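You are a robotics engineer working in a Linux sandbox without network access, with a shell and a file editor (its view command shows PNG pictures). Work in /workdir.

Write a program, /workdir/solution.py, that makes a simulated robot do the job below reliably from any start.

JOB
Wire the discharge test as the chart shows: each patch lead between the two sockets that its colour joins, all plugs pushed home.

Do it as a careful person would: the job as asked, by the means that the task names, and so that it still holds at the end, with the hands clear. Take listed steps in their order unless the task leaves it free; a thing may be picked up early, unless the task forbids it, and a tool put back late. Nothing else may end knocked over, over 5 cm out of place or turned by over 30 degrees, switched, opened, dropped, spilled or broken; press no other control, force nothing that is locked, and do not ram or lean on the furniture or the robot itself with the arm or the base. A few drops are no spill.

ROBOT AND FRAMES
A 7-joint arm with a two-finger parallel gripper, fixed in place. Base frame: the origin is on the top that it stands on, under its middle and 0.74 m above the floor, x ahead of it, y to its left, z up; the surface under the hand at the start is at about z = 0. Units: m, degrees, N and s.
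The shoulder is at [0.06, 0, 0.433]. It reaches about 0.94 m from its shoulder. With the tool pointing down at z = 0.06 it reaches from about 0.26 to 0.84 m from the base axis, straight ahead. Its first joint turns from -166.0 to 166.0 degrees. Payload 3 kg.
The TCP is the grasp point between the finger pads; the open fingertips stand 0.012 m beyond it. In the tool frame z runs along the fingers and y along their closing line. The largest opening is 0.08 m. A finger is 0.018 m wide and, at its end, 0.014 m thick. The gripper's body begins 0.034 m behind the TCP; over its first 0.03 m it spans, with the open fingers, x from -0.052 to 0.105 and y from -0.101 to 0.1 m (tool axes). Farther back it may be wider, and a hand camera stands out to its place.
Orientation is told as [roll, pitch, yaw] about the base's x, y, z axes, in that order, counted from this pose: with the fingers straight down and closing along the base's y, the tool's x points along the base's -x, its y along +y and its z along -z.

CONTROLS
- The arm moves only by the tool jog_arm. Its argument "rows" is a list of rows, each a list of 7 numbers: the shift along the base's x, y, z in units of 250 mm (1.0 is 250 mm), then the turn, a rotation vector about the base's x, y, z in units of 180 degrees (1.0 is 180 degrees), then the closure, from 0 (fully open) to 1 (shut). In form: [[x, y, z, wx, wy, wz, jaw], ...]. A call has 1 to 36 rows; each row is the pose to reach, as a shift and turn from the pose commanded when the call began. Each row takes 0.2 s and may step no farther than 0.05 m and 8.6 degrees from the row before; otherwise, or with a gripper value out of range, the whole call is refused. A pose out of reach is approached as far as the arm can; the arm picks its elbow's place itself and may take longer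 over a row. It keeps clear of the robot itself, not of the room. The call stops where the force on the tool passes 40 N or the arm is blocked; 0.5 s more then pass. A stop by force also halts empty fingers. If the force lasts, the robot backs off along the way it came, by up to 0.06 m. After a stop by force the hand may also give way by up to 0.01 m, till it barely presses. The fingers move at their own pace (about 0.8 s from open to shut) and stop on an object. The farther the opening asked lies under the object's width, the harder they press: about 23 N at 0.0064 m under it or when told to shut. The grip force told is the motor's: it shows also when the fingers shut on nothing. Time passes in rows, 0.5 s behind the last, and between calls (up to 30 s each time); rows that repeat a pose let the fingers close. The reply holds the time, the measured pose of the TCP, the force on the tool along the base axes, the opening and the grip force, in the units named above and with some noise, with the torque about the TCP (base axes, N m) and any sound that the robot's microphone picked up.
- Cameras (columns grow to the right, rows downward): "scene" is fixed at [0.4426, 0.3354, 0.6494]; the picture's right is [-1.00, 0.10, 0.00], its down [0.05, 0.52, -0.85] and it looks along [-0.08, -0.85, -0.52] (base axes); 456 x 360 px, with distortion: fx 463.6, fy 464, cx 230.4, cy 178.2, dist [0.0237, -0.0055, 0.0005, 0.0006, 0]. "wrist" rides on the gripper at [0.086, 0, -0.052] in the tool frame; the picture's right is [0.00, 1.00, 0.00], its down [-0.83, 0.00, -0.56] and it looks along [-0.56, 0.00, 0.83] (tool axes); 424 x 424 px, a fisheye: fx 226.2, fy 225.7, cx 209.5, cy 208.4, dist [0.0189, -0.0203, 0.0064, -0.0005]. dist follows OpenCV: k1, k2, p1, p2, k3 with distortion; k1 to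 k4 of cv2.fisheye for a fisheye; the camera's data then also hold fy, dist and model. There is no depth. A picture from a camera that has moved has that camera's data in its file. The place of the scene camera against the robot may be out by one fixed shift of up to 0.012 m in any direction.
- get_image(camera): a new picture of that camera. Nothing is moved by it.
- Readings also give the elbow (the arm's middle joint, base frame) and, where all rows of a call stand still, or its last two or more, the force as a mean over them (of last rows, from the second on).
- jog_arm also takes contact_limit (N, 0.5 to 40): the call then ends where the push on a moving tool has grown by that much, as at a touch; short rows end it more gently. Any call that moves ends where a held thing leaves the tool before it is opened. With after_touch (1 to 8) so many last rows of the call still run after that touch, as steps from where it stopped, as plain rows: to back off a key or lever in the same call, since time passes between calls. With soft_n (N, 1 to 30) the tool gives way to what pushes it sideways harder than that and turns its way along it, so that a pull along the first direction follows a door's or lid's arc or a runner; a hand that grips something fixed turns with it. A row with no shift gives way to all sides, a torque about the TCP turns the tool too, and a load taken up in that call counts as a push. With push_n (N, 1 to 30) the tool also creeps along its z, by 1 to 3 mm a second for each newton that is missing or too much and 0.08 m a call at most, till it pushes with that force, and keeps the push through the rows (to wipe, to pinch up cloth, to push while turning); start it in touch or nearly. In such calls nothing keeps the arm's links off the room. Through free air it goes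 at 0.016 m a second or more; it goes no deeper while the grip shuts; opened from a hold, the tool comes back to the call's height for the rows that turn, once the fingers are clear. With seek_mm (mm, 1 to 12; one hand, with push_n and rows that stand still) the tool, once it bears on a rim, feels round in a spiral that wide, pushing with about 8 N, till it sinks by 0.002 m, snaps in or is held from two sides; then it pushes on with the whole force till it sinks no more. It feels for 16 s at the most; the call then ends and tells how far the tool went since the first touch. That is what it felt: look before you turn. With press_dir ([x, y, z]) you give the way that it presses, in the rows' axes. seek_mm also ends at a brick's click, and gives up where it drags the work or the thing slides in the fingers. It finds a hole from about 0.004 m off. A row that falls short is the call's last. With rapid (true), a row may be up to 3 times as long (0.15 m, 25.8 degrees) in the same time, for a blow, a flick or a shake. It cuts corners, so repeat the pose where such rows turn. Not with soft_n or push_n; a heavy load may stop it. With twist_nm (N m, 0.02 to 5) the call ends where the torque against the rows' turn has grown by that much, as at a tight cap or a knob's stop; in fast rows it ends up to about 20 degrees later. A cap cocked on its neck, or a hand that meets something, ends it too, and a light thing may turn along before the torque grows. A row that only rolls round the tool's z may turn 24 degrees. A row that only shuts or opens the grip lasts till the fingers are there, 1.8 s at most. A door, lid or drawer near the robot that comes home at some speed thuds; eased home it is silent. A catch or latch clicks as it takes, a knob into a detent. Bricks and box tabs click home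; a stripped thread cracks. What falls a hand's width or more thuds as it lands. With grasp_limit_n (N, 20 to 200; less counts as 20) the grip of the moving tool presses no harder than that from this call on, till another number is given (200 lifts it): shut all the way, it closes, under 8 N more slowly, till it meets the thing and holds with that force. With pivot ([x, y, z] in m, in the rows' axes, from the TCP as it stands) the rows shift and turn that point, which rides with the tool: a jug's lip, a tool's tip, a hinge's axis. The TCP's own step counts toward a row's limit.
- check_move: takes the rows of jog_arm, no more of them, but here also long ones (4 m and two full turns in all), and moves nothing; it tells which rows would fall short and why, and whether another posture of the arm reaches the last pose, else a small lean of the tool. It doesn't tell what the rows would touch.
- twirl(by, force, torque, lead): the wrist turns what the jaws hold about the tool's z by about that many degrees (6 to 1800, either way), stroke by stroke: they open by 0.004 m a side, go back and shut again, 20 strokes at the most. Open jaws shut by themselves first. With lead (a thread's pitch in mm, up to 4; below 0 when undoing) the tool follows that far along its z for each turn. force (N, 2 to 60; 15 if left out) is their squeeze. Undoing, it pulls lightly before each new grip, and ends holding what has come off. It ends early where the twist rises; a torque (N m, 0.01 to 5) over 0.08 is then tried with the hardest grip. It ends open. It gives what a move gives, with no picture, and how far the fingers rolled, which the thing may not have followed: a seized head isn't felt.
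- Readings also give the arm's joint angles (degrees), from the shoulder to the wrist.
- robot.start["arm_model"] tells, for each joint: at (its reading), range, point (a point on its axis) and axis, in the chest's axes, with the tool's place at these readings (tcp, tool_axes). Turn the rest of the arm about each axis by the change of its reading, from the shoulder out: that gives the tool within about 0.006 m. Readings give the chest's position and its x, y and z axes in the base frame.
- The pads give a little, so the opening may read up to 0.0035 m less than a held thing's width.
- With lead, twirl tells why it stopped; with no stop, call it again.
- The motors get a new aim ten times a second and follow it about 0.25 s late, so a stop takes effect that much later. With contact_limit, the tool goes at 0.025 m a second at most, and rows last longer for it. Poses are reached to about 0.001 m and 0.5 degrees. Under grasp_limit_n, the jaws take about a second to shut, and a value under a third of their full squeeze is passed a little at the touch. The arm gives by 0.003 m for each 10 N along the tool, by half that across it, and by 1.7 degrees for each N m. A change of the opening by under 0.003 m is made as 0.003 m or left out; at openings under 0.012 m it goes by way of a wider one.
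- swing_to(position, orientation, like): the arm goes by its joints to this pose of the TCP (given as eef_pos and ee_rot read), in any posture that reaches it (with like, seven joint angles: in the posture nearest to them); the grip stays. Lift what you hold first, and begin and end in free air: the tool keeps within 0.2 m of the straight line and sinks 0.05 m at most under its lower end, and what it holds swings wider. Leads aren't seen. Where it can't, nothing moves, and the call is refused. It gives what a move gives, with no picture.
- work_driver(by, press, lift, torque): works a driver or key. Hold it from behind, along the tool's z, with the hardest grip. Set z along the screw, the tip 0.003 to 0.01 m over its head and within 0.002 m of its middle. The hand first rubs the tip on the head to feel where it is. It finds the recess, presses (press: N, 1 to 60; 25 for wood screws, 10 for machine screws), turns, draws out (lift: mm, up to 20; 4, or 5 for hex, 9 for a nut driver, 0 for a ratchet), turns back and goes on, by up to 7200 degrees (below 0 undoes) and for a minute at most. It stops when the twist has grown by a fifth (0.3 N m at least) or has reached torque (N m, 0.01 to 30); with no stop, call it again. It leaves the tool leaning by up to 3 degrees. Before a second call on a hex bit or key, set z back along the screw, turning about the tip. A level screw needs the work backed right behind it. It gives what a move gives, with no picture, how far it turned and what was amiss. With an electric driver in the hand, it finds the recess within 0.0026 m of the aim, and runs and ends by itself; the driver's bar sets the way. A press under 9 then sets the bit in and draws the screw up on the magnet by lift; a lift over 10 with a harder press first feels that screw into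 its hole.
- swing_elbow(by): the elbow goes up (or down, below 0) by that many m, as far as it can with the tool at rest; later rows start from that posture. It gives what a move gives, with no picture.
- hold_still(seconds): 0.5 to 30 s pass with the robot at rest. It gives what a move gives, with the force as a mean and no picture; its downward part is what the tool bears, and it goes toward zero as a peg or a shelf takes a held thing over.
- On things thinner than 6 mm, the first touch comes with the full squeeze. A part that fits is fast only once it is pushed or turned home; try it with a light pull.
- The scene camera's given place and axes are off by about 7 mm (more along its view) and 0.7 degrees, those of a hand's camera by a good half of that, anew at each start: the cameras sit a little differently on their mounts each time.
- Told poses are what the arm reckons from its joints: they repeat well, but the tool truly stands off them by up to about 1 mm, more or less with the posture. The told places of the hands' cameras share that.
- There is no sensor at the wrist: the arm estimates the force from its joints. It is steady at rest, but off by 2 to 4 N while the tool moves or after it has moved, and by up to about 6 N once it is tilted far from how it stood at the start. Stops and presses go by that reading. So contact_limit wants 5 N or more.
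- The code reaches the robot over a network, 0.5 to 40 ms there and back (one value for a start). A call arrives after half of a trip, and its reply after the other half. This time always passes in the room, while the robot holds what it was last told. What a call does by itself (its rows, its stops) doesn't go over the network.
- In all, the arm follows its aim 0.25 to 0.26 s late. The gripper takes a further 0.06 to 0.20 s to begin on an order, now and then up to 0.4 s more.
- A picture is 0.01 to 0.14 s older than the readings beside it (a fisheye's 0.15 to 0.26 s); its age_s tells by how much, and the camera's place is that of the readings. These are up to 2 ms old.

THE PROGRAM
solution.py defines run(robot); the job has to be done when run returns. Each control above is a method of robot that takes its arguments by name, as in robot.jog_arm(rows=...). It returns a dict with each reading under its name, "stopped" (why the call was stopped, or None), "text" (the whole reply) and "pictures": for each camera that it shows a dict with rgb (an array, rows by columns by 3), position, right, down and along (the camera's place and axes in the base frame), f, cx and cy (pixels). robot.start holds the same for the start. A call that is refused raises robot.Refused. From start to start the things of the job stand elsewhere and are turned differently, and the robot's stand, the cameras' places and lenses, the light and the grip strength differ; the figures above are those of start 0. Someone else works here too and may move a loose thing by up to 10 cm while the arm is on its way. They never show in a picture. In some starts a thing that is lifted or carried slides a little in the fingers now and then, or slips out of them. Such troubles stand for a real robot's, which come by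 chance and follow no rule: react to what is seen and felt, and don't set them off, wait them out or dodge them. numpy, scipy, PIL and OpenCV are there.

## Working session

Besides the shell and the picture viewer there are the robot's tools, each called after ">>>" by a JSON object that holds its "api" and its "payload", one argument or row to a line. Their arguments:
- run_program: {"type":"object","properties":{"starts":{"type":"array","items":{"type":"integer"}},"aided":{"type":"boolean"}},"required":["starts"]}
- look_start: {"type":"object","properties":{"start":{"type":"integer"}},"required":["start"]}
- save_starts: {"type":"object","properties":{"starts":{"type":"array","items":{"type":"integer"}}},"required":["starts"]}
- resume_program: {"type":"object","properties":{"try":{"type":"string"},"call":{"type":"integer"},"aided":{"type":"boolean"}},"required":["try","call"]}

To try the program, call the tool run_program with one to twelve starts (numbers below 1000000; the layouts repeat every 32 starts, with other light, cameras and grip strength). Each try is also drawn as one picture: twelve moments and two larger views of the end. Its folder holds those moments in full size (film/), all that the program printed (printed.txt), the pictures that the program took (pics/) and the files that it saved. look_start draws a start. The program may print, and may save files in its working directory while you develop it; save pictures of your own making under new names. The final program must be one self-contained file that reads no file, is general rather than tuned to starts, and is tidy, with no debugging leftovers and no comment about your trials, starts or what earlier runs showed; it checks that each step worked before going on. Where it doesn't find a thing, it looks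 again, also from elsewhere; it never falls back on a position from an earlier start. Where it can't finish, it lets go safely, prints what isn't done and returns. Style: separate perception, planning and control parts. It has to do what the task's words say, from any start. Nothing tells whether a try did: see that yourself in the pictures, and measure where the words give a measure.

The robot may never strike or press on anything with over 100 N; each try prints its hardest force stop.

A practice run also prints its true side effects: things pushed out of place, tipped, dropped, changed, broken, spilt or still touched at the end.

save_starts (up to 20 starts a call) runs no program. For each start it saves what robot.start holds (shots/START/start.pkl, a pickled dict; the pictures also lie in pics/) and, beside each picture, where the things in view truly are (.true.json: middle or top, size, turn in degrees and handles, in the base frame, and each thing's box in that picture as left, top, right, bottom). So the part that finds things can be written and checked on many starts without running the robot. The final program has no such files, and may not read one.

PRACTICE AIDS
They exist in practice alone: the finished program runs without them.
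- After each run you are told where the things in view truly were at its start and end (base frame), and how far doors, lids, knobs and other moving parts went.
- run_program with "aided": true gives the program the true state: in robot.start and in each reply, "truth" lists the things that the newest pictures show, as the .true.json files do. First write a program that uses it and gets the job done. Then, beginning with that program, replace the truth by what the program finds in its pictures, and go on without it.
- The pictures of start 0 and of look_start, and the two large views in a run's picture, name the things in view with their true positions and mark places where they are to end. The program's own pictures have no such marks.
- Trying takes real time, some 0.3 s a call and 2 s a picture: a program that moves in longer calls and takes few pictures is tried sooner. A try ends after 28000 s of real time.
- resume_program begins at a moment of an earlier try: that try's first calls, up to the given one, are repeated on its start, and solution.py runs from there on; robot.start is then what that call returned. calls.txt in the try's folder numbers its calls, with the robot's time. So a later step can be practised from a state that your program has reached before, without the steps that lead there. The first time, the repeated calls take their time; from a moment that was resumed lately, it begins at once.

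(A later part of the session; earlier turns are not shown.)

```bash
cd /workdir && cat src/parts/3a_plan.py
```

```text
# ======================================================================================
# Planning
# ======================================================================================

GRIP_RISE = 0.0095          # of the TCP over a plug's axis: the fingertips pass over cords
LEAST_GRIP_RISE = 0.0065    # keeps the gripper's body over the boxes
PINCH_HEIGHT = 0.0125       # of the TCP when it pinches a cord on the table
PINCH_OPENING = 0.016
PINCH_SPAN = PINCH_OPENING / 2 + FINGER_THICKNESS
LAST_JOINT_MIDDLE = -10.0   # of the turns that the wrist and a swing of the elbow allow
LINE_UP = np.array([-0.135, 0.0, 0.015])    # of the TCP from a socket: a held plug then shows against the table
LOOP_DEPTH = 0.16           # how far a short lead stands out from its sockets
BAY_DEPTH = 0.205
LEANS = [(7, 0), (0, -8), (7, -8), (12, 0), (0, -14), (12, -8),
         (7, -14), (16, 0), (16, -8), (12, -14), (20, 0), (19, -7)]     # roll and pitch of the hand
PULL_LENGTHS = [0.03, 0.05, 0.08, 0.11, 0.15, 0.2, 0.25]
RESCUE_COST = 2.5           # costs are counted in moves of a plug
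HAND_OUTLINE = np.vstack([grid([-0.016, 0.016], np.linspace(-0.102, 0.102, 13)),
                          grid([0.035, 0.052], [-0.015, 0.015]),
                          grid([-0.107, -0.085, -0.06], [-0.038, 0.0, 0.038])]) @ [1, 1j]
PARKING_SPOTS = grid([-0.08, -0.105, -0.13, -0.16, -0.19, -0.215, -0.24, -0.265], np.arange(-8, 9) * BOX_PITCH / 4,
                     [PLUG_WIDTH / 2])


@dataclass(frozen=True)
class Grasp:
    pose: Pose
    opening: float
    cost: float


@dataclass(frozen=True)
class Step:
    """Take a plug and put it into a socket; else, or failing that, let go of it at a pose.

    A plug that can't be taken is dragged by its cord."""

    plug: Plug
    grasp: Grasp
    cost: float
    socket: int = None
    release: Pose = None
    by_cord: bool = False
    aside: bool = False


@dataclass
class Experience:
    """What the steps so far have shown: grasps that failed, and leads that wouldn't go aside."""

    failed: list = field(default_factory=list)
    stuck: Counter = field(default_factory=Counter)
    going_aside: str = None
    last_step: Step = None

    def note_step(self, step):
        self.last_step = step
        self.going_aside = step.plug.colour if step.aside else None

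    def note_failure(self):
        self.failed = self.failed[-9:] + [self.last_step.grasp.pose]
        self.last_step = None

    def note_plugs(self, loose):
        """Checks that a plug which was laid aside has stayed there."""
        step, self.last_step = self.last_step, None
        if step is not None and step.aside:
            places = np.array([plug.centre for plug in loose if plug.colour == step.plug.colour])
            if distance_to(step.release.position, places) > 0.03:
                self.stuck[step.plug.colour] += 1


# ---- Where the hand can go -------------------------------------------------------------


def azimuth(positions, frame):
    """The heading of the line from the shoulder to each place, in the bench frame."""
    return bearing(frame.to_base(positions) - SHOULDER) - frame.heading


def within_reach(positions, yaws, frame, up=UP):
    """Whether the arm reaches these poses, with the hand standing along up."""
    out = positions - frame.from_base(SHOULDER)
    radius = np.linalg.norm(out[..., :2], axis=-1)
    last_joint = wrapped(bearing(out) - yaws, LAST_JOINT_MIDDLE)
    swing = np.radians(bearing(out) - np.maximum(last_joint - 105.0, 0.0))
    side = np.stack([np.cos(swing), np.sin(swing), np.zeros_like(swing)], -1)
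    side = side - np.multiply.outer(side @ up, up)
    wrist = out + WRIST_HEIGHT * up - WRIST_OFFSET * side / np.linalg.norm(side, axis=-1, keepdims=True)
    can_turn = (last_joint > -180.0) & (last_joint < 110.0 + 45.0 * ramp(radius, 0.26, 0.36))
    return (np.linalg.norm(wrist, axis=-1) < WRIST_RANGE[1]) & (radius > 0.235) & can_turn


def off_the_shoulder(pose, frame):
    """The pose, moved away from the robot if the elbow would have to fold too far for it."""
    wrist = pose.position - WRIST_HEIGHT * pose.axes[:, 2] - frame.from_base(SHOULDER)
    least = WRIST_OFFSET + np.sqrt(max(WRIST_RANGE[0] ** 2 - wrist[2] ** 2, 0.0))
    return pose.shifted(max(least - np.linalg.norm(wrist[:2]), 0.0) * direction(bearing(wrist)))


def hand_outline(positions, yaws, lean):
    """Points round the underside of the gripper's body at these poses."""
    flat = HAND_OUTLINE * np.exp(1j * np.radians(np.broadcast_to(yaws, positions.shape[:-1])))[..., None]
    return positions[..., None, :] + np.stack([flat.real, flat.imag, np.full(flat.shape, HAND_HEIGHT)], -1) @ lean.T


def hand_fits(positions, yaws, frame, lean=np.eye(3)):
    """Whether the hand can stand low over the table at these poses."""
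    outline = hand_outline(positions, yaws, lean)
    overhang = 0.03 * max(lean[0, 2], 0.0)
    clear = ((distance_to_box(outline[..., :2], ROW_OF_BOXES[:, :2]) > 0.0035 + overhang)
             & (distance_to_box(frame.to_base(outline)[..., :2], ROBOT_PLATE[:, :2]) > 0.012)
             & (outline[..., 0] < ROW_OF_BOXES[1, 0]) & (outline[..., 2] > 0.015))
    return clear.all(-1) & within_reach(positions, yaws, frame, lean @ UP)


def least_height(yaws, half_spans, lean):
    """How low the TCP may go before a fingertip touches the table."""
    slope = (lean[2, :2] @ [1, 1j]) * np.exp(-1j * np.radians(yaws))
    return FINGER_OVERHANG * lean[2, 2] + np.abs(slope.real) * FINGER_WIDTH / 2 + np.abs(slope.imag) * half_spans


def line_up_pose(socket, frame):
    """The pose nearest to a socket's lane at which a held plug can be looked at."""
    places = socket + LINE_UP + np.outer(sorted(np.arange(-20, 21) * 0.01, key=abs), LEFT)
    return Pose(places[hand_fits(places, 0.0, frame).argmax()])


def finger_room(positions, yaws, half_spans, obstacles):
    """For each pose, how far the nearest obstacle point lies from what the fingers sweep."""
    nearby = obstacles[np.linalg.norm(obstacles[:, :2] - positions[:, :2].mean(0), axis=1) < 0.3]
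    local = (nearby[:, :2] @ [1, 1j] - (positions[:, :2] @ [1, 1j])[:, None]) * np.exp(-1j * np.radians(yaws))[:, None]
    return np.hypot(np.maximum(np.abs(local.real) - FINGER_WIDTH / 2, 0.0),
                    np.maximum(np.abs(local.imag) - np.reshape(half_spans, (-1, 1)), 0.0)).min(1, initial=1.0)


def distance_to(points, obstacles):
    """The level distance from each point to the nearest obstacle point."""
    return cKDTree(obstacles[:, :2]).query(points[..., :2])[0] if len(obstacles) else np.ones(points.shape[:-1])


def footprint(plugs):
    """Points round the bodies of these plugs and along their pins and sleeves."""
    shape = np.vstack([grid(np.linspace(-0.5, 0.5, 9) * PLUG_LENGTH, [-PLUG_WIDTH / 2, PLUG_WIDTH / 2], [0.0]),
                       grid([-0.025, -0.02, 0.021, 0.026, 0.031, 0.036], [-0.002, 0.002], [0.0])])
    return np.array([plug.centre + shape @ plug.axes.T for plug in plugs]).reshape(-1, 3)


def hanging_points(lanes):
    """Points under a lead where it stands over the table, given the y of its seated plugs."""
    points = grid(np.arange(-0.1, 0.0, 0.005), lanes, [SOCKET_HEIGHT])
    if len(lanes) < 2 or np.ptp(lanes) > SHORT_CORD / 2:
        return points
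    loop = grid(np.arange(-LOOP_DEPTH, 0.0, 0.005), np.linspace(*lanes, 7), [SOCKET_HEIGHT])
    return loop[loop[:, 0] >= 20.0 * (loop[:, 1] - np.mean(lanes)) ** 2 - LOOP_DEPTH]


def resting_height(plug):
    """The height of a plug's middle: flat on the table, unless it is clearly seen to be higher."""
    return plug.centre[2] if plug.centre[2] > 0.009 else PLUG_WIDTH / 2


def cost_of_twist(twist):
    return 0.5 * (twist / 20.0) ** 2


def cheapest(steps):
    """The cheapest of those steps that aren't None, or None."""
    return min(filter(None, steps), key=lambda step: step.cost, default=None)


def dragged(course, pulls, moments=25):
    """Where a cord's points are, by [moment, pull, point], as each link follows the one before it."""
    chain, chains = np.tile(course, (len(pulls), 1, 1)), []
    for _ in range(moments):
        chain[:, 0] += pulls / moments
        for link, length in enumerate(link_lengths(course)):
            offset = chain[:, link + 1] - chain[:, link]
            shrink = np.minimum(length / np.linalg.norm(offset, axis=1), 1.0)
            chain[:, link + 1] = chain[:, link] + offset * shrink[:, None]
        chains.append(chain.copy())
    return np.array(chains)


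class Planner:
    """Chooses the next step from how the leads lie.

    A lead is plugged in once no other plug lies in its bay, the strip of table that its cord
    will cover. The short leads are springy, so they are walked there, one plug at a time.
    Where the leads block each other's bays, one is first walked out of the way."""

    def __init__(self, bench, wiring, seated, loose, table, experience):
        self.bench, self.frame, self.wiring = bench, bench.frame, wiring
        self.seated, self.loose, self.table, self.experience = seated, loose, table, experience
        lanes = [bench.sockets[sorted(seated & set(pair)), 1] for pair in wiring.values()]
        self.hanging = np.vstack([hanging_points(of_lead) for of_lead in lanes])
        self.keep_off = self.hanging

    def next_step(self):
        """The best step, or None. Only if there is no other may the fingers brush a seated lead's cord."""
        for depth in (LOOP_DEPTH, PLUG_LENGTH + SLEEVE_LENGTH):
            self.keep_off = self.hanging[self.hanging[:, 0] >= -depth]
            for steps in self.choices():
                if any(steps):
                    return cheapest(steps)
        return None

    def choices(self):
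        """Groups of steps, the most urgent first.

        A short lead goes aside before the long one is lifted: it would curl round a cord that
        lay on it. The long lead's cord is dragged last, as it sweeps the table."""
        short = [colour for colour in COLOURS if self.plugs(colour) and self.is_short(colour)]
        yield [self.plug_in(colour) for colour in short if len(self.free_sockets(colour)) == 1]
        in_the_way = sorted(filter(self.is_in_the_way, short), key=self.reluctance)
        all_blocked = all(self.is_blocked(colour, self.free_sockets(colour), short) for colour in short)
        if in_the_way and (all_blocked or in_the_way[0] == self.experience.going_aside):
            yield [step for step in [self.walk(in_the_way[0], aside=True)] if step and not step.by_cord]
        for_long = [self.plug_in(colour) for colour in COLOURS if self.plugs(colour) and not self.is_short(colour)]
        yield [step for step in for_long if step and not step.by_cord]
        yield [self.plug_in(colour) for colour in short]
        for colour in in_the_way:
            yield [self.walk(colour, aside=True)]
        yield for_long
        yield [self.plug_in(colour, regardless=True) for colour in COLOURS if self.plugs(colour)]

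    # ---- The state of the job

    def plugs(self, colour):
        return [plug for plug in self.loose if plug.colour == colour]

    def others(self, colour):
        return [plug for plug in self.loose if plug.colour != colour]

    def partners(self, plug):
        """The loose plug at the other end of a plug's lead, if there is one."""
        return [other for other in self.plugs(plug.colour) if other is not plug]

    def free_sockets(self, colour):
        """The lead's empty sockets, from right to left."""
        return sorted(set(self.wiring[colour]) - self.seated, key=lambda socket: self.bench.sockets[socket, 1])

    def is_short(self, colour):
        return bool(np.ptp(self.bench.sockets[self.wiring[colour], 1]) < SHORT_CORD / 2)

    def reluctance(self, colour):
        """Ranks a lead for going aside: best is one that lies on top and has far to go anyway."""
        plugs = self.plugs(colour)
        way_to_go = abs(np.mean([plug.centre[1] for plug in plugs]) - self.bench.sockets[self.wiring[colour], 1].mean())
        lies_under = not self.table.joins(plugs)
        return self.experience.stuck[colour], colour != self.experience.going_aside, lies_under, -way_to_go

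    def crosses_bays(self, first, second, sockets, depth, half_width=0.045):
        """Whether the line between two places passes through the bays of these sockets."""
        points = np.linspace(first, second, 7)
        in_lane = np.abs(points[..., 1, None] - self.bench.sockets[sockets, 1]) < half_width
        return ((points[..., 0] > -depth) & in_lane.any(-1)).any(0)

    def lies_in_bays(self, colour, sockets, depth=BAY_DEPTH):
        places = [plug.centre for plug in self.plugs(colour)]
        if self.is_short(colour):
            return bool(places) and self.crosses_bays(places[0], places[-1], sockets, depth)
        return any(self.crosses_bays(place, place, sockets, LOOP_DEPTH, 0.034) for place in places)

    def foreign_sockets(self, colour):
        return [socket for other in COLOURS if other != colour for socket in self.free_sockets(other)]

    def is_blocked(self, colour, sockets, by=COLOURS):
        depth = BAY_DEPTH if len(sockets) == 2 else LOOP_DEPTH
        return any(self.lies_in_bays(other, sockets, depth) for other in by if other != colour)

    def is_in_the_way(self, colour):
        return len(self.plugs(colour)) == 2 and self.lies_in_bays(colour, self.foreign_sockets(colour))

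    def is_covered(self, plug):
        """Whether another coloured cord lies across a plug."""
        spine = plug.along(np.linspace(-0.014, 0.014, 15))
        return any(self.table.value(self.table.colours[colour], spine).max() > 0.6
                   for colour in COLOURS if colour not in (plug.colour, "black"))

    def foreign_cords(self, colour):
        return self.table.cord_points([other for other in COLOURS if other != colour])

    # ---- Grasps

    def cost_of_failures(self, positions, yaws):
        """What these grasps cost for being near, or the same as, ones that failed."""
        costs = np.zeros(len(positions))
        for pose in self.experience.failed:
            distances = np.linalg.norm(positions - pose.position, axis=1)
            costs += 0.7 * (distances < 0.02) + 1.0 * ((distances < 0.005) & (np.abs(wrapped(yaws - pose.yaw)) < 7.0))
        return costs

    def grasp(self, plug, backwards=False, roll=0.0, pitch=0.0):
        """The best grasp of a plug's body, or None. Closing fingers turn a plug into line."""
        along, twist, play = grid([-0.002, -0.008, -0.011, 0.004], np.arange(-30.0, 31.0, 10.0), [0.012, 0.006]).T
        yaws = plug.heading + twist + 180.0 * backwards
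        openings = PLUG_WIDTH / np.cos(np.radians(twist)) + FINGER_WIDTH * np.tan(np.radians(np.abs(twist))) + play
        spans = openings / 2 + FINGER_THICKNESS
        lean = turned([roll, pitch, 0.0])
        usual_height = max(PLUG_WIDTH / 2 + GRIP_RISE, resting_height(plug) + LEAST_GRIP_RISE)
        heights = np.maximum(usual_height, least_height(yaws, spans, lean) + 0.0005)
        positions = (plug.along(along) + FINGER_OVERHANG * lean @ UP) * [1, 1, 0] + np.outer(heights, UP)
        neighbours = [other for other in self.loose if np.linalg.norm(other.centre - plug.centre) > 0.008]
        room = np.minimum(finger_room(positions, yaws, spans, footprint(neighbours)),
                          finger_room(positions, yaws, spans + 0.016, self.keep_off))
        on_cord = finger_room(positions, yaws, spans, self.foreign_cords(plug.colour)) == 0.0
        costs = (cost_of_twist(twist) + 50.0 * np.abs(along + 0.002) + 200.0 * (heights - usual_height)
                 + 0.15 * (play < 0.01) + 0.7 * ramp(room, 0.005, 0.001) + 0.2 * on_cord
                 + 1.2 * self.is_covered(plug) + self.cost_of_failures(positions, yaws))
        outline = hand_outline(positions, yaws, lean)
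        on_seated = ((outline[..., 2] < SOCKET_HEIGHT + 0.01) & (distance_to(outline, self.keep_off) < 0.015)).any(1)
        costs[(room < 0.001) | on_seated | ~hand_fits(positions, yaws, self.frame, lean)] = np.inf
        best = costs.argmin()
        unwinds = backwards or wrapped(yaws[best], 100.0) < 200.0
        if costs[best] > RESCUE_COST or plug.score == 0.0 or not unwinds:
            return None
        return Grasp(Pose(positions[best], yaws[best], roll, pitch), openings[best], costs[best])

    def square_grasp(self, plug):
        """The grasp that follows a tilted plug with the hand's lean as far as there is room, or None."""
        tilt = np.clip(plug.rise, -28.0, 14.0) if abs(plug.rise) > 8.0 else 0.0
        leans = np.outer([0.7, 0.35, 0.0], -tilt * direction(plug.heading + 90.0))
        return next(filter(None, (self.grasp(plug, roll=roll, pitch=pitch) for roll, pitch, _ in leans)), None)

    def cost_to_take(self, positions, headings):
        """What it will likely cost to take plugs that lie there, allowing for some doubt."""
        twists = np.arange(-36.0, 37.0, 12.0)
        yaws = np.asarray(headings)[..., None] + twists
        fits = hand_fits(np.broadcast_to(positions[..., None, :] + GRIP_RISE * UP, (*yaws.shape, 3)), yaws, self.frame)
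        fits &= wrapped(yaws, 100.0) < 200.0
        costs = [np.where(fits & (np.abs(twists - doubt) < 30.0), cost_of_twist(twists - doubt), RESCUE_COST)
                 for doubt in (-12.0, 0.0, 12.0)]
        return np.min(costs, axis=-1).mean(0)

    def cost_to_park(self, spots, colour):
        """What it costs to lay a plug down at these spots, with its pin toward the boxes."""
        plugs, cords = footprint(self.others(colour)), self.foreign_cords(colour)
        gap = distance_to(spots[:, None] + grid([-0.012, 0.0, 0.025], [0.0], [0.0]), plugs).min(1)
        trail = distance_to(spots[:, None] + grid(np.arange(-0.14, -0.03, 0.01), [0.0], [0.0]), plugs).min(1)
        on_cord = distance_to(spots[:, None] + grid([-0.012, 0.0, 0.012], [0.0], [0.0]), cords).min(1)
        costs = 0.6 * ramp(gap, 0.05, 0.03) + 0.5 * (trail < 0.02) + 0.25 * ramp(on_cord, 0.025, 0.01)
        under_leads = finger_room(spots, np.zeros(len(spots)), 0.03, self.hanging) < 0.025
        fits = hand_fits(spots + GRIP_RISE * UP, 0.0, self.frame) & hand_fits(spots - 0.008 * AHEAD, 0.0, self.frame)
        return np.where(fits & (gap > 0.03) & ~under_leads, costs + 0.15 * ramp(spots[:, 0], -0.2, -0.27), np.inf)

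    def spot_near(self, plug, yaw):
        """A free spot near a plug at which the hand can lay it down with this yaw, or None."""
        reach = 0.125 if self.is_short(plug.colour) else 0.25
        shifts = np.linalg.norm(PARKING_SPOTS - plug.centre, axis=1)
        costs = self.cost_to_park(PARKING_SPOTS, plug.colour) + 2.5 * np.maximum(shifts, 0.08 - shifts) / reach
        costs[~hand_fits(PARKING_SPOTS + GRIP_RISE * UP, yaw, self.frame)] = np.inf
        costs[distance_to(PARKING_SPOTS, footprint(self.partners(plug))) < 0.035] = np.inf
        return PARKING_SPOTS[costs.argmin()] if costs.min() < 2.5 else None

    # ---- Steps

    def take(self, plug, cost, socket=None, spot=None):
        """The step that takes a plug to a socket or a spot, or one that makes it fit to be taken."""
        grasp = self.square_grasp(plug)
        if grasp is None:
            step = self.turn_round(plug) or self.fetch(plug) or self.tug(plug)
            return step and replace(step, cost=cost + RESCUE_COST + step.cost)
        spot = self.spot_near(plug, 0.0) if spot is None else spot
        release = grasp.pose if spot is None else Pose(spot + GRIP_RISE * UP - 0.002 * AHEAD)
        return Step(plug, grasp, cost + grasp.cost, socket, release)

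    def plug_in(self, colour, regardless=False):
        """The next step toward plugging a lead in; None while its bay is blocked."""
        plugs, sockets = sorted(self.plugs(colour), key=lambda plug: plug.centre[1]), self.free_sockets(colour)
        if len(plugs) < len(sockets):
            sockets = [min(sockets, key=lambda socket: abs(self.bench.sockets[socket, 1] - plugs[0].centre[1]))]
        if self.is_short(colour) and len(self.free_sockets(colour)) == 2:
            is_free = regardless or not self.is_blocked(colour, sockets)
            return self.walk(colour) if len(plugs) == 2 and is_free else None
        steps = [self.take(plug, 1.0, socket) for plug, socket in zip(plugs, sockets)
                 if regardless or not self.is_blocked(colour, [socket])]
        return cheapest(steps)

    def walking_costs(self, colour, places, aside):
        """What a move of a short lead's plug costs, together with the cheapest moves after it.

        places holds those of the right and the left plug, their two seats and the parking spots.
        All tables go by [side of the plug that moves, its new place, place of the other plug]."""
        swings = np.arange(-96.0, 97.0, 8.0)
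        taking = self.cost_to_take(places[:, None], np.broadcast_to(swings, (len(places), len(swings))))
        taking[2:4] = np.inf
        parking = np.concatenate([np.full(4, np.inf), self.cost_to_park(places[4:], colour)])
        springy = self.table.cord_points([other for other in COLOURS if other != colour and self.is_short(other)])
        way_left = 6.0 * np.linalg.norm(places - places[2:4].mean(0), axis=1)
        staying = way_left + 0.6 * ramp(distance_to(places, springy), 0.045, 0.02)
        in_the_way = self.crosses_bays(places[:, None], places[None], self.foreign_sockets(colour), BAY_DEPTH + 0.02)

        ahead, left = np.moveaxis((places[:, None] - places)[..., :2], 2, 0)
        moving, then_taking, ending = np.full((3, 2, len(places), len(places)), np.inf)
        for side, outward in enumerate((-1.0, 1.0)):
            apart, span = outward * left, np.hypot(ahead, left)
            arrival = parking.copy()
            arrival[2 + side] = np.inf if aside else 0.0
            strain = 0.5 * ramp(span, 0.13, 0.19) ** 2 + 0.3 * ramp(ahead, -0.06, -0.1) + 0.3 * ramp(apart, 0.055, 0.04)
            possible = (apart > 0.04) & (ahead > -0.1) & (span < 0.19)
            moving[side] = np.where(possible, 1.0 + arrival[:, None] + strain, np.inf)
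            swing = -outward * (300.0 * (apart - 0.064) + 420.0 * np.maximum(ahead, 0.0))
            then_taking[side] = taking[np.arange(len(places)), np.abs(swing[..., None] - swings).argmin(-1)]
            if aside:
                at_rest = staying[:, None] + staying + then_taking[side] - way_left[:2].sum()
                ending[side] = np.where(in_the_way, np.inf, at_rest)
            else:
                ending[side, 2 + side, 3 - side] = 0.0

        to_go = ending
        for _ in range(10):
            to_go = np.minimum(ending, then_taking + (moving + to_go).min(1)[::-1, :, None])
        return moving + to_go

    def walk(self, colour, aside=False):
        """The first of the cheapest moves, by its two plugs in turn, that plug a short lead in.

        With aside, they only bring it out of the other leads' bays."""
        plugs, sockets = self.plugs(colour), self.free_sockets(colour)
        forward = direction(bearing(0.5 * AHEAD + sum(direction(plug.heading) for plug in plugs)))
        plugs.sort(key=lambda plug: plug.centre @ np.cross(UP, forward))
        seats = [seated_plug(colour, self.bench.sockets[socket]).centre for socket in sockets]
        places = np.vstack([[plug.centre for plug in plugs], seats, PARKING_SPOTS])
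        costs, steps = self.walking_costs(colour, places, aside), []
        for side, plug in enumerate(plugs):
            shifts, other_grasp = np.linalg.norm(places - plug.centre, axis=1), self.grasp(plugs[1 - side])
            trouble = (other_grasp.cost if other_grasp else RESCUE_COST) * ramp(shifts, 0.15, 0.05)
            into_loop = 3.0 * ramp((plugs[1 - side].centre - places) @ forward, 0.09, 0.13)
            totals = np.where(shifts < 0.025, np.inf, costs[side, :, 1 - side] + trouble + into_loop)
            place = totals.argmin()
            if np.isfinite(totals[place]):
                goal = {"socket": sockets[side]} if place == 2 + side else {"spot": places[place]}
                steps.append(self.take(plug, totals[place], **goal))
        return cheapest(replace(step, aside=aside) for step in steps if step)

    def turn_round(self, plug):
        """The step that takes a plug which points the wrong way, and lays it down straight."""
        grasp = self.grasp(plug, backwards=True) if abs(wrapped(plug.heading - 30.0)) > 80.0 else None
        spot = self.spot_near(plug, 180.0)
        if grasp is None or spot is None:
            return None
        return Step(plug, grasp, 0.0, release=Pose(spot + GRIP_RISE * UP, 180.0))

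    def fetch(self, plug):
        """The step that takes a plug with the hand leant, and lays it down where that isn't needed."""
        grasps = list(filter(None, (self.grasp(plug, roll=roll, pitch=pitch) for roll, pitch in LEANS)))
        spot = self.spot_near(plug, 0.0)
        if not grasps or spot is None:
            return None
        best = min(grasps, key=lambda grasp: grasp.cost + np.hypot(grasp.pose.roll, grasp.pose.pitch) / 20.0)
        return Step(plug, best, 0.0, release=Pose(spot + GRIP_RISE * UP))

    def pinch(self, plug):
        """The best pinch of a plug's cord and the cord's course from there to the plug, or None."""
        cord = self.table.trace_cord(plug.colour, plug.centre)
        usable = (cord.lengths > 0.035) & (cord.lengths < (0.2 if self.is_short(plug.colour) else 0.5))
        for partner in self.partners(plug) * self.is_short(plug.colour):
            from_plug, from_partner = (self.table.trace_cord(end.colour, end.tail).lengths for end in (plug, partner))
            usable &= from_plug < from_partner
        if not usable.any():
            return None
        index, twist = grid(np.flatnonzero(usable), [0, -20, 20, 180, 160, 200]).T
        positions = np.column_stack([cord.points[index], np.full(len(index), PINCH_HEIGHT)])
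        yaws = cord.headings[index] + twist
        costs = (8.0 * cord.lengths[index] + 4.0 * ~cord.is_plain[index] + cost_of_twist(wrapped(2 * twist) / 2)
                 + 0.3 * np.abs(wrapped(yaws - 45.0)) / 180.0 + self.cost_of_failures(positions, yaws))
        obstacles = np.vstack([footprint(self.loose)[:, :2], self.foreign_cords(plug.colour)])
        room = np.minimum(finger_room(positions, yaws, PINCH_SPAN, obstacles),
                          finger_room(positions, yaws, PINCH_SPAN + 0.016, self.keep_off))
        costs[(room < 0.003) | (positions[:, 0] < -0.315) | ~hand_fits(positions, yaws, self.frame)] = np.inf
        best = costs.argmin()
        if not np.isfinite(costs[best]):
            return None
        return Grasp(Pose(positions[best], yaws[best]), PINCH_OPENING, costs[best]), cord.course(index[best])

    def cost_of_pulls(self, plug, course, pulls, obstacles):
        """What it costs to drag a plug by each of these pulls at the start of its cord's course."""
        chains = dragged(course, pulls)
        places = np.column_stack([chains[-1, :, -1], np.full(len(pulls), PLUG_WIDTH / 2)])
        headings = bearing(chains[-1, :, -1] - chains[-1, :, -2])
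        short_of = places + 0.3 * (plug.centre - places)
        good_spots = PARKING_SPOTS[self.cost_to_take(PARKING_SPOTS, np.zeros(len(PARKING_SPOTS))) == 0.0]
        taking = (self.cost_to_take(places, headings) + 0.5 * self.cost_to_take(short_of, headings)
                  + 15.0 * distance_to(places, good_spots) + 0.3 * np.abs(headings) / 90.0)
        sweeping = (distance_to(chains, obstacles).min(2) < 0.01).mean(0)
        crowding = 2.0 * ramp(distance_to(places, np.vstack([obstacles, self.hanging])), 0.045, 0.025)
        for partner in self.partners(plug) * self.is_short(plug.colour):
            own_side = np.sign(plug.tail[1] - partner.tail[1])
            crowding += 2.0 * ramp(own_side * (places[:, 1] - partner.centre[1]), 0.04, 0.0)
        in_vain = 5.0 * ramp(np.linalg.norm(places - plug.centre, axis=1), 0.025, 0.0)
        effort = 3.0 * (np.linalg.norm(pulls, axis=1) + np.maximum(-pulls[:, 0], 0.0))
        return taking + sweeping + crowding + in_vain + effort

    def tug(self, plug):
        """The step that drags a plug by its cord to where it can be taken."""
        found = self.pinch(plug)
        if found is None:
            return None
        grasp, course = found
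        free_length = link_lengths(course).sum()
        pulls = np.array([length * direction(heading)[:2] for length, heading in grid(PULL_LENGTHS, range(0, 360, 15))])
        ends, yaws = grasp.pose.position + pulls @ np.eye(2, 3), np.full(len(pulls), grasp.pose.yaw)
        obstacles = footprint([other for other in self.loose if other is not plug])
        allowed = hand_fits(np.linspace(grasp.pose.position, ends, 8)[1:], yaws, self.frame).all(0)
        allowed &= ends[:, 0] > -0.3
        allowed &= finger_room(ends, yaws, PINCH_SPAN, np.vstack([obstacles, self.hanging])) > 0.005
        for socket in self.seated & set(self.wiring[plug.colour]):
            slack = (SHORT_CORD if self.is_short(plug.colour) else LONG_CORD) + 0.025 - free_length
            allowed &= np.linalg.norm(ends - (self.bench.sockets[socket] - 0.04 * AHEAD), axis=1) < 0.85 * slack
        if not allowed.any():
            return None
        costs = np.where(allowed, self.cost_of_pulls(plug, course, pulls, obstacles), np.inf)
        release = replace(grasp.pose, position=ends[costs.argmin()]).at_height(np.clip(0.35 * free_length, 0.03, 0.06))
        return Step(plug, grasp, 0.1 * costs.min(), release=release, by_cord=True)
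```

```bash
cd /workdir && cat src/dev.py && ls runs/038_start52 && cat show.py maps.py
```

```text
# ---------------- development wrapper (not part of the final program) ----------------
import pickle,time,functools
LOG=open('log.txt','w');META=[];G={}
def mm(v): return np.round(np.array(v)*1000).astype(int).tolist()
def say(*a):
    arm=G['job'].arm
    print(f"[{G['n']} t{arm.reply['t']:.0f} p{len(META)}]",*a,file=LOG,flush=True)
def tplugs():
    j=G['job'];b=j.eyes.bench;out=[]
    for x in G.get('truth') or []:
        if 'plug' in x['name']:
            h=wrapped(x['yaw']+90-b.frame.heading);rise=x['tilt']-90
            out.append(Plug(x['name'].split()[0],b.frame.from_base(np.array(x['centre']))-.0105*direction(h),h,rise))
    return out
def pd(p): return f"{p.colour[:3]}{mm(p.centre)}h{p.heading:.0f}"+(f"r{p.rise:.0f}" if abs(p.rise)>2 else '')
def near_truth(p):
    c=[q for q in tplugs() if q.colour==p.colour]
    c+=[replace(q,centre=q.along(.021),heading=wrapped(q.heading+180),rise=q.rise) for q in c]
    return min(c,key=lambda q:np.linalg.norm(q.centre-p.centre)+1e-5*abs(wrapped(q.heading-p.heading))) if c else None
def desc(st):
    if st is None: return None
    return f"{pd(st.plug)} s{st.plug.score:.2f} grasp {mm(st.grasp.pose.position[:2])} y{st.grasp.pose.yaw:.0f}{'' if st.grasp.pose.roll==st.grasp.pose.pitch==0 else f' LEAN{st.grasp.pose.roll:.0f},{st.grasp.pose.pitch:.0f}'} o{st.grasp.opening*1000:.0f} c{st.grasp.cost:.1f} -> "+(f"socket {st.socket}" if st.socket is not None else f"{mm(st.release.position[:2])} y{st.release.yaw:.0f}")+(' CORD' if st.by_cord else '')+f" cost {st.cost:.1f}"
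class Spy:
    def __init__(s,r): s.r=r;s.start=r.start;s.Refused=r.Refused;G['n']=0;G['truth']=r.start.get('truth')
    def jog_arm(s,**k):
        r=s.r.jog_arm(**k);G['n']+=1
        if r.get('truth'): G['truth']=r['truth']
        extra=[l for l in r['text'].split('\n') if l.startswith(('stopped','heard')) or 'commanded pose' in l or 'out of reach' in l]
        extra=[l[:70] if l.startswith('stopped') else l[-110:] for l in extra]
        if 'job' in G and len(k['rows'])==2: G['F']=(G.get('F') or [])[-6:]+[(round(G['job'].arm.frame.from_base(np.array(r['eef_pos']))[0]*1000),round(G['job'].hand.free_force-(np.array(r['force'])@G['job'].arm.frame.axes)[0]))]
        J=r['joint angles'];G['J']=np.maximum(G.get('J',np.zeros(3)),[abs(J[2]),abs(J[4]),90-J[5]])
        if extra and 'job' in G: say('   !',extra,mm(G['job'].arm.frame.from_base(np.array(r['eef_pos']))),np.round(np.array(r['force'])@G['job'].arm.frame.axes),r['grip_width'])
        return r
    def swing_to(s,**k):
        say('   SWING',np.round(G['job'].arm.reply['joint angles']));return s.r.swing_to(**k)
    def check_move(s,**k):
        G['n']+=1;return s.r.check_move(**k)
    def get_image(s,**k):
        r=s.r.get_image(**k);G['n']+=1
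        if r.get('truth'): G['truth']=r['truth']
        return r
def wrap(owner,name,after):
    f=getattr(owner,name) if owner else globals()[name]
    def g(*a,**k):
        r=f(*a,**k);after(r,*a,**k);return r
    if owner: setattr(owner,name,g)
    else: globals()[name]=g
def _shoot(r,arm,camera='wrist'):
    META.append((G['n'],{k:v for k,v in r.picture.items() if k!='rgb'},r.tcp,r.tool_axes,r.opening,G.get('truth')))
wrap(Arm,'shoot',_shoot)
def _survey(r,eyes,wiring,seated,closely):
    loose,table=r;bad=[]
    for p in loose:
        q=near_truth(p)
        if q is not None and (np.linalg.norm(q.centre-p.centre)>.005 or abs(wrapped(q.heading-p.heading))>6 or p.score<.7): bad.append(pd(p)+f's{p.score:.2f} true '+pd(q))
    say('survey',len(table.views),' '.join(pd(p) for p in loose),*(['  BAD']+bad if bad else []))
    G.setdefault('surveys',[]).append((len(META),len(table.views),sorted(seated),[(p.position,p.yaw) for p in G['job'].experience.failed]))
wrap(Eyes,'survey',_survey)
def _step(r,*a):
    say('STEP',desc(r),'J',np.round(G.pop('J')*[1,1,-1]+[0,0,90]).astype(int).tolist())
    L=open('log.txt').read()
    if L.count('STEP')>CAP[0] or L.count('Setback')>CAP[1]: raise RuntimeError('dev cap')
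CAP=(36,8)
wrap(Planner,'next_step',_step)
wrap(Eyes,'seat_gaps',lambda r,*a:say('gaps',{k:round(v*1000,1).item() for k,v in sorted(r.items())}))
wrap(Eyes,'read_wiring',lambda r,*a:say('wiring',r))
wrap(Hand,'choose_rolls',lambda r,h:say('rolls',[int(x) for x in h.rolls]))
def _held(r,view,guess):
    q=near_truth(r);t=G['job'].arm.measured.position
    say('  held',np.round((r.centre-t)*1000,1),f'r{r.rise:.1f} h{r.heading:.1f} s{r.score:.2f} guess',np.round((guess.centre-t)*1000,1),*(['true',np.round((q.centre-t)*1000,1),q.rise,round(q.heading)] if q else []))
wrap(None,'held_plug',_held)
def _in(tag):
    def f(r,h,pose): say('  '+tag,r,np.round((h.arm.measured.position-pose.position)*1000,1),np.round(h.arm.force),f'roll{pose.roll:.0f} pitch{pose.pitch:.0f}')
    return f
wrap(Hand,'slides_in',_in('slide'));wrap(Hand,'feels_way_in',_in('feel'))
wrap(Hand,'feel_table',lambda r,h,p:say('  table',np.round(h.arm.measured.position*1000,1),np.round(h.arm.force)))
wrap(Hand,'press',lambda r,h,*a:say('  press',r,np.round(h.arm.measured.position*1000,1),np.round(h.arm.force),h.arm.width,round(h.arm.reply['grip_force']),G.pop('F',None)))
def _print(*a,**k):
    if 'job' in G: say('PRINT',*a)
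    G['last']=a
_p=print
_run=run
def run(robot):
    global print
    init=Job.__init__
    def i2(s,r): init(s,r);G['job']=s
    Job.__init__=i2
    def pr(*a,**k):
        if 'file' in k: return _p(*a,**k)
        _print(*a)
    print=pr;t0=time.process_time()
    try: _run(Spy(robot))
    finally:
        j=G['job'];b=j.eyes.bench
        if b: say('truth',' '.join(pd(p) for p in tplugs()))
        pickle.dump((b and (b.frame.origin,b.frame.heading,b.sockets,b.mount),META,G.get('surveys')),open('meta.pkl','wb'))
        L=open('log.txt').read()
        _p(*G.get('last',[]),'steps',L.count('STEP'),'setbacks',L.count('Setback'),'t',round(j.arm.reply['t']),'cpu',round(time.process_time()-t0))
calls.txt
film
film.png
log.txt
meta.pkl
pics
printed.txt
solution.py
import sys,re
# condensed log: only the eventful lines
f=open(f'runs/{sys.argv[1]}/log.txt').read().split('\n')
lo=int(sys.argv[2]) if len(sys.argv)>2 else 0; hi=int(sys.argv[3]) if len(sys.argv)>3 else 10**9
full=len(sys.argv)>4
for l in f:
    m=re.match(r'\[(\d+) ',l)
    if not m or not lo<=int(m[1])<=hi: continue
    if 'wiring' in l or "'heard: snap'" in l or 'slide True' in l: continue
    if 'the force on the tool changed' in l and not full: continue
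    if '  held' in l and ' r0.0' in l and not full: continue
    if 'survey' in l and not full:
        if 'BAD' not in l: continue
        l=l[:l.index('survey')+9]+l[l.index('BAD'):]
    l=re.sub(r' t\d+ ',' ',l);l=l.replace(', ',',');l=re.sub(r' J \[.*','',l);l=re.sub(r' s0\.9\d| s1\.00| o25| c0\.0','',l)
    l=re.sub(r' grasp \[[^\]]*\]','',l) if 'CORD' not in l else l
    print(l[:330 if full else 200])
exec(open('lib.py').read())
R=Run(sys.argv[1]);ims=[]
for p in map(int,sys.argv[3:]):
    n,k,seated,failed=[x for x in R.surveys if x[0]==p][0]
    M=TableMap([R.view(i) for i in range(p-k+1,p+1)]);m=show_map(M)[45:,60:-60].copy();cv2.putText(m,str(p),(5,250),0,.6,(0,255,0),2);ims.append(m)
mont(ims,'v/a.png',int(sys.argv[2]),.9)
```

```bash
cd /workdir && for s in 52 84 55 100 53 56; do echo == $s; grep -n -i -E "setback|gaps|rolls" runs/038_start$s/log.txt | cut -c1-220 | head -12; done; python3 show.py 038_start52 | head -70
```

```text
== 52
2:[40 t36 p13] rolls [0, 0, 0, 0, 0, 0, 0, -22]
82:[545 t864 p102] PRINT Setback: the plug lies badly in the fingers
84:[560 t887 p106] gaps {0: 0.2, 1: 0.5, 2: -0.2, 3: -0.4, 4: 0.7, 5: 0.2, 6: -0.6}
91:[599 t942 p115] gaps {0: 0.0, 1: -0.5, 2: 0.8, 3: -0.3, 4: -0.4, 5: 0.3, 6: -0.5, 7: 0.7}
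== 84
2:[41 t36 p13] rolls [0, 0, 0, 0, 0, 0, 0, -26]
32:[255 t408 p54] PRINT Setback: the arm was stopped on its way
93:[622 t1038 p117] gaps {0: -0.3, 1: 0.0, 2: 0.9, 3: -0.6, 4: -0.2, 5: 0.0, 6: -0.5, 7: 0.5}
== 55
2:[39 t35 p13] rolls [0, 0, 0, 0, 0, 0, 0, -18]
47:[436 t649 p128] PRINT Setback: the arm was stopped on its way
73:[647 t966 p179] gaps {0: 0.6, 1: 0.0, 2: 0.6, 3: -0.4, 4: 0.2, 5: -1.3, 6: -1.0, 7: -0.0}
== 100
2:[39 t34 p13] rolls [0, 0, 0, 0, 0, 0, 0, -18]
70:[483 t722 p89] gaps {0: 0.3, 1: -0.3, 2: -0.1, 3: 0.6, 4: 0.0, 5: 0.0, 6: -0.0, 7: -0.8}
== 53
2:[36 t38 p13] rolls [0, 0, 0, 0, 0, 0, 0, -5]
74:[465 t766 p98] PRINT Setback: the jaws stand at 3.0 mm
108:[673 t1108 p136] PRINT Setback: the plug isn't where it was seen
119:[736 t1205 p152] gaps {0: 0.4, 1: -0.2, 2: 0.3, 3: -0.2, 4: -0.1, 5: 0.1, 6: 0.1, 7: -0.1}
== 56
2:[36 t37 p13] rolls [0, 0, 0, 0, 0, 0, 0, -5]
62:[405 t670 p84] PRINT Setback: the plug didn't go in
63:[420 t693 p88] gaps {0: 0.0, 5: 0.3, 6: -0.3, 7: -0.1}
80:[535 t841 p103] gaps {0: 0.0, 1: -0.4, 2: 4.0, 5: -0.1, 6: -0.6, 7: 0.0}
99:[663 t1033 p125] gaps {0: 0.6, 1: -0.1, 2: 0.0, 3: 0.0, 4: 0.8, 5: -0.6, 6: -0.6, 7: -0.1}
[40 p13] rolls [0,0,0,0,0,0,0,-22]
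[46 p16] STEP red[-48,-113,8]h-4 y-4 c0.3 -> [-132,-62] y0 cost 8.5
[65 p20] STEP red[-58,-173,7]h-7 y23 o37 c1.4 -> [-192,-125] y0 cost 4.9
[84 p24] STEP red[-135,-67,7]h-6r2 y-6 -> [-242,0] y0 cost 2.3
[103 p28] STEP red[-182,-124,7]h-12 y-12 -> [-242,-62] y0 cost 1.0
[122 p32] STEP blu[-81,-10,7]h-17 y-17 -> [-82,-94] y0 cost 4.2
[141 p36] STEP blu[-60,42,7]h25 y25 -> [-107,-31] y0 cost 3.1
[160 p40] STEP blu[-78,-91,8]h-16 y-16 -> socket 6 cost 2.1
[169 p42]   held [ 2.   1.3 -9.3] r-0.9 h-0.7 guess [ 2.3  0.  -9.2] true [ 1.7 -0.  -8.9] 0 0
[183 p42]   press True [ -18.9 -158.8   45. ] [-0.  3. -5.] 0.0122 30 [(-44,0),(-25,7),(-24,10),(-23,13),(-19,8),(-19,14),(-19,1)]
[186 p42]    SWING [150.  30. -92. 139.  40.  49.  75.]
[192 p45] STEP blu[-77,-40,8]h35 y35 -> socket 5 cost 1.0
[201 p47]   held [ 2.1  1.6 -9.9] r-0.8 h0.8 guess [ 2.7  0.  -9.3] true [ 0.5  0.5 -9.4] 0 1
[215 p47]   press True [-18.1 -94.   45.1] [-1.  2. -6.] 0.0122 30 [(-24,7),(-24,9),(-23,13),(-19,8),(-18,13),(-18,19),(-18,0)]
[223 p50] STEP yel[-105,157,7]h-31 y-31 -> [-82,31] y0 cost 4.5
[242 p54] STEP yel[-70,194,8]h37 y27 o28 c0.1 -> [-107,94] y0 cost 3.2
[261 p58] STEP bla[-134,281,5]h2 y2 -> socket 0 cost 1.0
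[270 p60]   held [ 2.   1.2 -9.4] r3.7 h-1.2 guess [ 2.5  0.  -9.6] true [ 0.7 -0.  -9.3] 2 0
[283 p60]   press False [-22.4 216.1  46.6] [0. 2. 1.] 0.0122 29 [(-41,0),(-24,7),(-24,9),(-23,11),(-23,14),(-22,17),(-22,0)]
[302 p60]   press True [-40.8 217.3  44.6] [ 0. -2. -2.] 0.0084 0 [(-45,8),(-45,11),(-45,14),(-41,11),(-41,14),(-41,17),(-41,-1)]
[311 p63] STEP yel[-81,34,8]h-2r2 y-2 -> socket 4 cost 2.1
[320 p65]   held [ 2.   1.4 -9.2] r0.1 h-0.5 guess [ 2.6  0.  -9.7] true [ 0.  -0.4 -9.4] 0 0
[333 p65]   press True [-18.4 -33.8  45.7] [-0. -0.  2.] 0.0122 30 [(-43,0),(-24,7),(-23,10),(-22,14),(-18,9),(-18,14),(-18,1)]
[341 p68] STEP yel[-99,87,8]h45 y45 -> socket 3 cost 1.0
[350 p70]   held [  1.8   1.2 -10.1] r-0.7 h0.9 guess [  2.7   0.  -10. ] true [  0.    0.  -10.3] 0 1
[363 p70]   press True [-17.6  31.   45.6] [-1.  1. -5.] 0.0122 30 [(-43,1),(-24,6),(-23,9),(-22,12),(-18,7),(-18,10),(-18,0)]
[371 p73] STEP red[-240,0,7]h9 y9 -> [-217,94] y0 cost 5.5
[390 p77] STEP red[-244,-58,7]h-43r2 y-33 o28 c0.1 -> [-217,31] y0 cost 4.3
[409 p81] STEP red[-216,92,8]h7 y7 -> [-162,156] y0 cost 3.2
[428 p85] STEP red[-206,38,7]h-40 y-40 -> socket 2 cost 2.1
[437 p87]   held [ 2.2  1.2 -9.2] r-0.5 h-0.8 guess [ 2.4  0.  -9.7] true [ 1.9 -0.2 -9.6] 0 0
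[450 p87]   press True [-19.2  91.3  45.6] [ 2.  3. -2.] 0.0122 30 [(-43,-2),(-25,8),(-24,11),(-24,14),(-23,16),(-19,11),(-19,-2)]
[458 p90] STEP red[-145,172,8]h62 y62 -> socket 1 cost 1.0
[467 p92]   held [ 1.8  1.7 -9.9] r-0.5 h0.9 guess [  2.5   0.  -10. ] true [-0.5  0.3 -9.5] 0 1
[480 p92]   press False [-22.  156.   45.4] [ 0. -0. -4.] 0.0122 30 [(-43,0),(-24,7),(-23,10),(-22,12),(-22,15),(-21,18),(-22,0)]
[498 p92]   press True [-41.4 157.2  44.3] [-0.  0. -1.] 0.0084 0 [(-45,6),(-45,10),(-45,13),(-45,14),(-40,12),(-40,13),(-41,0)]
[507 p95] STEP bla[-125,-229,7]h1 grasp [-225,-231] y0 o16 c0.9 -> [-225,-81] y0 CORD cost 3.6
[512 p96]   table [-226.3 -231.6   12.6] [-0.  0. -0.]
[526 p99] STEP bla[-166,-161,6]h7 y7 c0.3 -> socket 7 cost 1.3
[535 p101]   held [ 7.4  1.  -9.7] r1.1 h-1.0 guess [ 7.7  0.  -9.5] true [  6.3  -0.8 -10. ] 0 0
[541 p101]   slide False [1.5 0.5 0.7] [-11.  -1.  -1.] roll-22 pitch1
[545 p102]   held [  7.1   1.1 -10.4] r11.3 h-1.0 guess [ 7.7  0.  -9.5] true [ 5.8 -0.5 -9. ] 10 0
[545 p102] PRINT Setback: the plug lies badly in the fingers
[560 p106] gaps {0: 0.2,1: 0.5,2: -0.2,3: -0.4,4: 0.7,5: 0.2,6: -0.6}
[566 p109] STEP bla[-183,-187,6]h10 y0 o28 c0.1 -> socket 7 cost 1.1
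[575 p111]   held [ 1.9  0.8 -8.6] r-0.0 h-1.3 guess [ 1.6  0.  -9.6] true [ 1.5  0.3 -8.9] 0 0
[589 p111]   press True [ -18.2 -215.3   44.6] [-2. -0.  3.] 0.0122 30 [(-43,0),(-23,10),(-22,14),(-18,7),(-18,14),(-18,20),(-18,2)]
[599 p115] gaps {0: 0.0,1: -0.5,2: 0.8,3: -0.3,4: -0.4,5: 0.3,6: -0.5,7: 0.7}
[600 p115] PRINT All leads are wired as the chart shows.
[600 p115] truth red[-17,156,36]h-0 red[-17,91,36]h-0 yel[-18,31,36]h-0 yel[-18,-34,36]h-0 blu[-17,-94,36]h-0 blu[-18,-159,36]h-0 bla[-18,-219,36]h-0 bla[-18,216,36]h-0
```

```bash
cd /workdir && python3 show.py 038_start84 215 290 f; echo; python3 show.py 038_start84 560 700; echo; python3 show.py 038_start55 380 470 f; echo;  python3 show.py 038_start56 330 560
```

```text
[221 p50]   press False [-24.1 218.1  46.8] [-2.  2.  1.] 0.012 41 [(-42,0),(-24,8),(-24,12),(-24,14),(-24,18),(-24,20),(-24,2)]
[240 p50]   press True [-42.4 217.4  45.2] [1. 1. 0.] 0.0081 0 [(-47,11),(-47,12),(-46,15),(-42,12),(-42,15),(-42,18),(-42,-1)]
[249 p53] survey 3 red[-170,-111,7]h-4 red[-165,-69,7]h-16r3 yel[-239,91,7]h-6 yel[-235,153,6]h-6r2 blu[-83,-92,9]h-17r-6 blu[-155,-157,7]h-32 bla[-124,-230,6]h0
[249 p53] STEP red[-165,-69,7]h-16r3 y-16 c0.2 -> [-132,62] y0 cost 5.3
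[255 p54]    ! ['stopped in row 4: the held thing left the tool; the commanded pose is '] [-167,-68,64] [-2.  1. -1.] 0.0
[255 p54] PRINT Setback: the arm was stopped on its way
[263 p57] survey 3 red[-161,-70,7]h-16 red[-170,-111,7]h-4 yel[-239,91,7]h-6 yel[-235,153,7]h-7r2 blu[-155,-157,7]h-34 blu[-85,-90,7]h-22 bla[-124,-230,5]h0
[263 p57] STEP red[-161,-70,7]h-16 y-26 o28 c1.0 -> [-132,62] y0 cost 6.1
[272 p58]    ! ['stopped in row 8: the force on the tool changed by as much as was aske'] [-132,63,18] [1. 2. 1.] 0.012
[282 p61] survey 3 red[-160,-101,7]h-48 red[-130,62,8]h2 yel[-239,91,7]h-6 yel[-235,153,6]h-7 blu[-111,-51,7]h-60r2 blu[-193,-87,8]h-75 bla[-124,-230,5]h1
[282 p61] STEP red[-160,-101,7]h-48 y-38 o22 c0.8 -> [-82,0] y0 cost 5.5

[569 p109]    SWING [125.  19. -76. 131.  43.  68.  67.]
[573 p111] survey 3 BAD bla[-204,-133,4]h1r-2s0.84 true bla[-207,-131,8]h1
[573 p111] STEP bla[-204,-133,4]h1r-2 s0.84 y1 -> socket 7 cost 1.0
[582 p113]   held [ 2.5 -0.8 -8.9] r2.0 h-1.0 guess [ 1.8  0.  -8.7] true [-2.2  0.6 -8.1] 0 0
[595 p113]   press False [ -20.9 -213.4   44.1] [-1.  1. -0.] 0.0121 41 [(-43,-2),(-43,-2),(-23,5),(-22,11),(-22,17),(-21,22),(-21,1)]
[611 p113]   press True [ -41.8 -213.7   43.7] [-2.  1.  2.] 0.0081 0 [(-47,1),(-47,8),(-46,14),(-43,9),(-42,14),(-42,20),(-42,2)]
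[622 p117] gaps {0: -0.3,1: 0.0,2: 0.9,3: -0.6,4: -0.2,5: 0.0,6: -0.5,7: 0.5}
[623 p117] PRINT All leads are wired as the chart shows.
[623 p117] truth red[-19,158,36]h0 red[-19,93,36]h0 yel[-19,33,36]h0 yel[-19,-32,36]h0 blu[-19,-92,36]h0 blu[-19,-157,36]h0 bla[-18,-217,36]h0 bla[-20,218,36]h0

[398 p117] survey 9 red[-235,-125,7]h-35 red[-240,30,7]h10 bla[27,-310,5]h9
[398 p117] STEP red[-235,-125,7]h-35 y-25 o28 c0.1 -> [-217,-31] y0 cost 5.5
[429 p127] survey 9 red[-217,-33,7]h8r2 red[-238,28,7]h16 bla[27,-310,5]h9
[429 p127] STEP red[-238,28,7]h16 y16 -> [-217,156] y0 cost 4.7
[436 p128]    ! ['stopped in row 5: the held thing left the tool; the commanded pose is '] [-233,70,79] [ 1. -2. -2.] 0.0
[436 p128] PRINT Setback: the arm was stopped on its way
[456 p137] survey 9 red[-216,-31,8]h-1 red[-219,61,8]h11r3 bla[26,-310,6]h9r-2
[456 p137] STEP red[-219,61,8]h11r3 y11 -> [-192,156] y0 cost 4.2

[334 p73]   held [  1.5   0.9 -10.3] r-0.5 h0.8 guess [ 2.1  0.  -9.6] true [ 0.8 -0.4 -9.8] 0 0
[347 p73]   press True [-17.8 -94.   45.1] [-1. -1. -1.] 0.0122 28 [(-43,0),(-23,8),(-23,10),(-22,14),(-18,10),(-18,13),(-18,1)]
[355 p76] survey 3 BAD red[-196,105,7]h23s0.89 true red[-193,115,7]h-48r-3
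[355 p76] STEP red[-249,69,9]h51r4 s0.86 y51 c0.2 -> [-107,31] y0 cost 3.3
[374 p80] survey 3 BAD red[-105,20,16]h19r-25s0.99 true red[-105,28,12]h-40r-26 red[-155,86,11]h102r-10s0.86 true red[-157,85,3]h86r-23
[374 p80] STEP red[-155,86,11]h102r-10 s0.86 y102 LEAN-7,-2 c0.2 -> socket 1 cost 2.4
[383 p82]   held [-7.6  0.1 -6.3] r10.4 h9.0 s0.65 guess [ 1.3  0.  -6. ] true [ -0.6   1.1 -10.8] -15 -7
[388 p82]   slide False [-0.8  1.1  0.5] [-9. -2.  1.] roll0 pitch7
[391 p83]   held [-5.   1.4 -6.4] r-7.4 h0.1 s0.71 guess [ 1.3  0.  -6. ] true [ -1.6  -0.7 -12.9] -17 1
[396 p83]    ! ['stopped in row 2: it sank and bears again,or is held from two sides; '] [-28,156,47] [-1.  1. -1.] 0.0126
[396 p83]   feel False [ 4.3 -0.1  4.9] [-1.  1. -1.] roll0 pitch-7
[399 p84]   held [-5.4  1.7 -5.8] r-9.8 h-0.3 s0.74 guess [ 1.3  0.  -6. ] true [ -1.6  -0.8 -13.7] -18 1
[404 p84]    ! ['stopped in row 2: it sank and bears again,or is held from two sides; '] [-28,157,45] [ 0.  1. -0.] 0.0126
[404 p84]   feel False [4.1 1.1 3.8] [ 0.  1. -0.] roll0 pitch-10
[405 p84] PRINT Setback: the plug didn't go in
[420 p88] gaps {0: 0.0,5: 0.3,6: -0.3,7: -0.1}
[426 p91] survey 3 BAD red[-126,43,12]h-40r-15s0.98 true red[-126,39,6]h-19r-15 red[-108,91,9]h-7r-6s0.92 true red[-108,91,7]h-21r-6
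[426 p91] STEP red[-108,91,9]h-7r-6 y-7 -> socket 1 cost 2.2
[435 p93]   held [-0.5  1.1 -7.9] r1.7 h-0.7 s0.82 guess [  2.    0.  -10.4] true [ 9.   9.4 -7.8] -5 -83
[442 p93]   slide False [8.6 0.3 1.1] [-12.  -4.   4.] roll0 pitch2
[445 p94]   held [-0.   1.1 -7. ] r-3.9 h0.0 s0.81 guess [  2.    0.  -10.4] true [ 9.1  9.7 -6.9] -5 -87
[450 p94]    ! ['stopped in row 2: it sank and bears again,or is held from two sides; '] [-21,156,42] [-2.  2. -1.] 0.0126
[450 p94]   feel True [15.   0.1 -0.3] [-2.  2. -1.] roll0 pitch-4
[456 p94]   press False [-20.3 156.4  41.6] [-0.  0. -0.] 0.0126 29 [(-21,2),(-21,4),(-21,10),(-21,12),(-21,15),(-20,16),(-20,1)]
[475 p94]   press True [-39.4 158.   43.3] [ 1.  0. -1.] 0.0074 0 [(-44,10),(-44,12),(-43,16),(-39,11),(-39,15),(-39,18),(-39,2)]
[484 p97] survey 3 BAD red[-127,50,12]h-42r-16s0.98 true red[-127,46,5]h-24r-18
[484 p97] STEP red[-127,50,12]h-42r-16 y-42 LEAN7,8 c0.2 -> socket 2 cost 1.2
[493 p99]   held [-1.1  1.1 -6.2] r-9.8 h0.9 guess [ 0.6  0.  -6.9] true [ 0.2 -1.7 -8.2] -5 6
[505 p99]   press False [-23.2  91.3  39.7] [ 1.  2. -3.] 0.017 29 [(-41,2),(-41,3),(-25,11),(-25,14),(-24,18),(-23,19),(-23,-1)]
[524 p99]   press False [-43.8  91.7  42.8] [ 1. -0. -0.] 0.0081 0 [(-46,13),(-46,15),(-44,18),(-43,20),(-43,23),(-43,27),(-44,2)]
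[535 p103] gaps {0: 0.0,1: -0.4,2: 4.0,5: -0.1,6: -0.6,7: 0.0}
[554 p103]   press True [-39.2  91.6  42.8] [ 0. -0. -1.] 0.007 0 [(-44,5),(-44,8),(-43,12),(-43,15),(-39,12),(-39,15),(-39,-1)]
```

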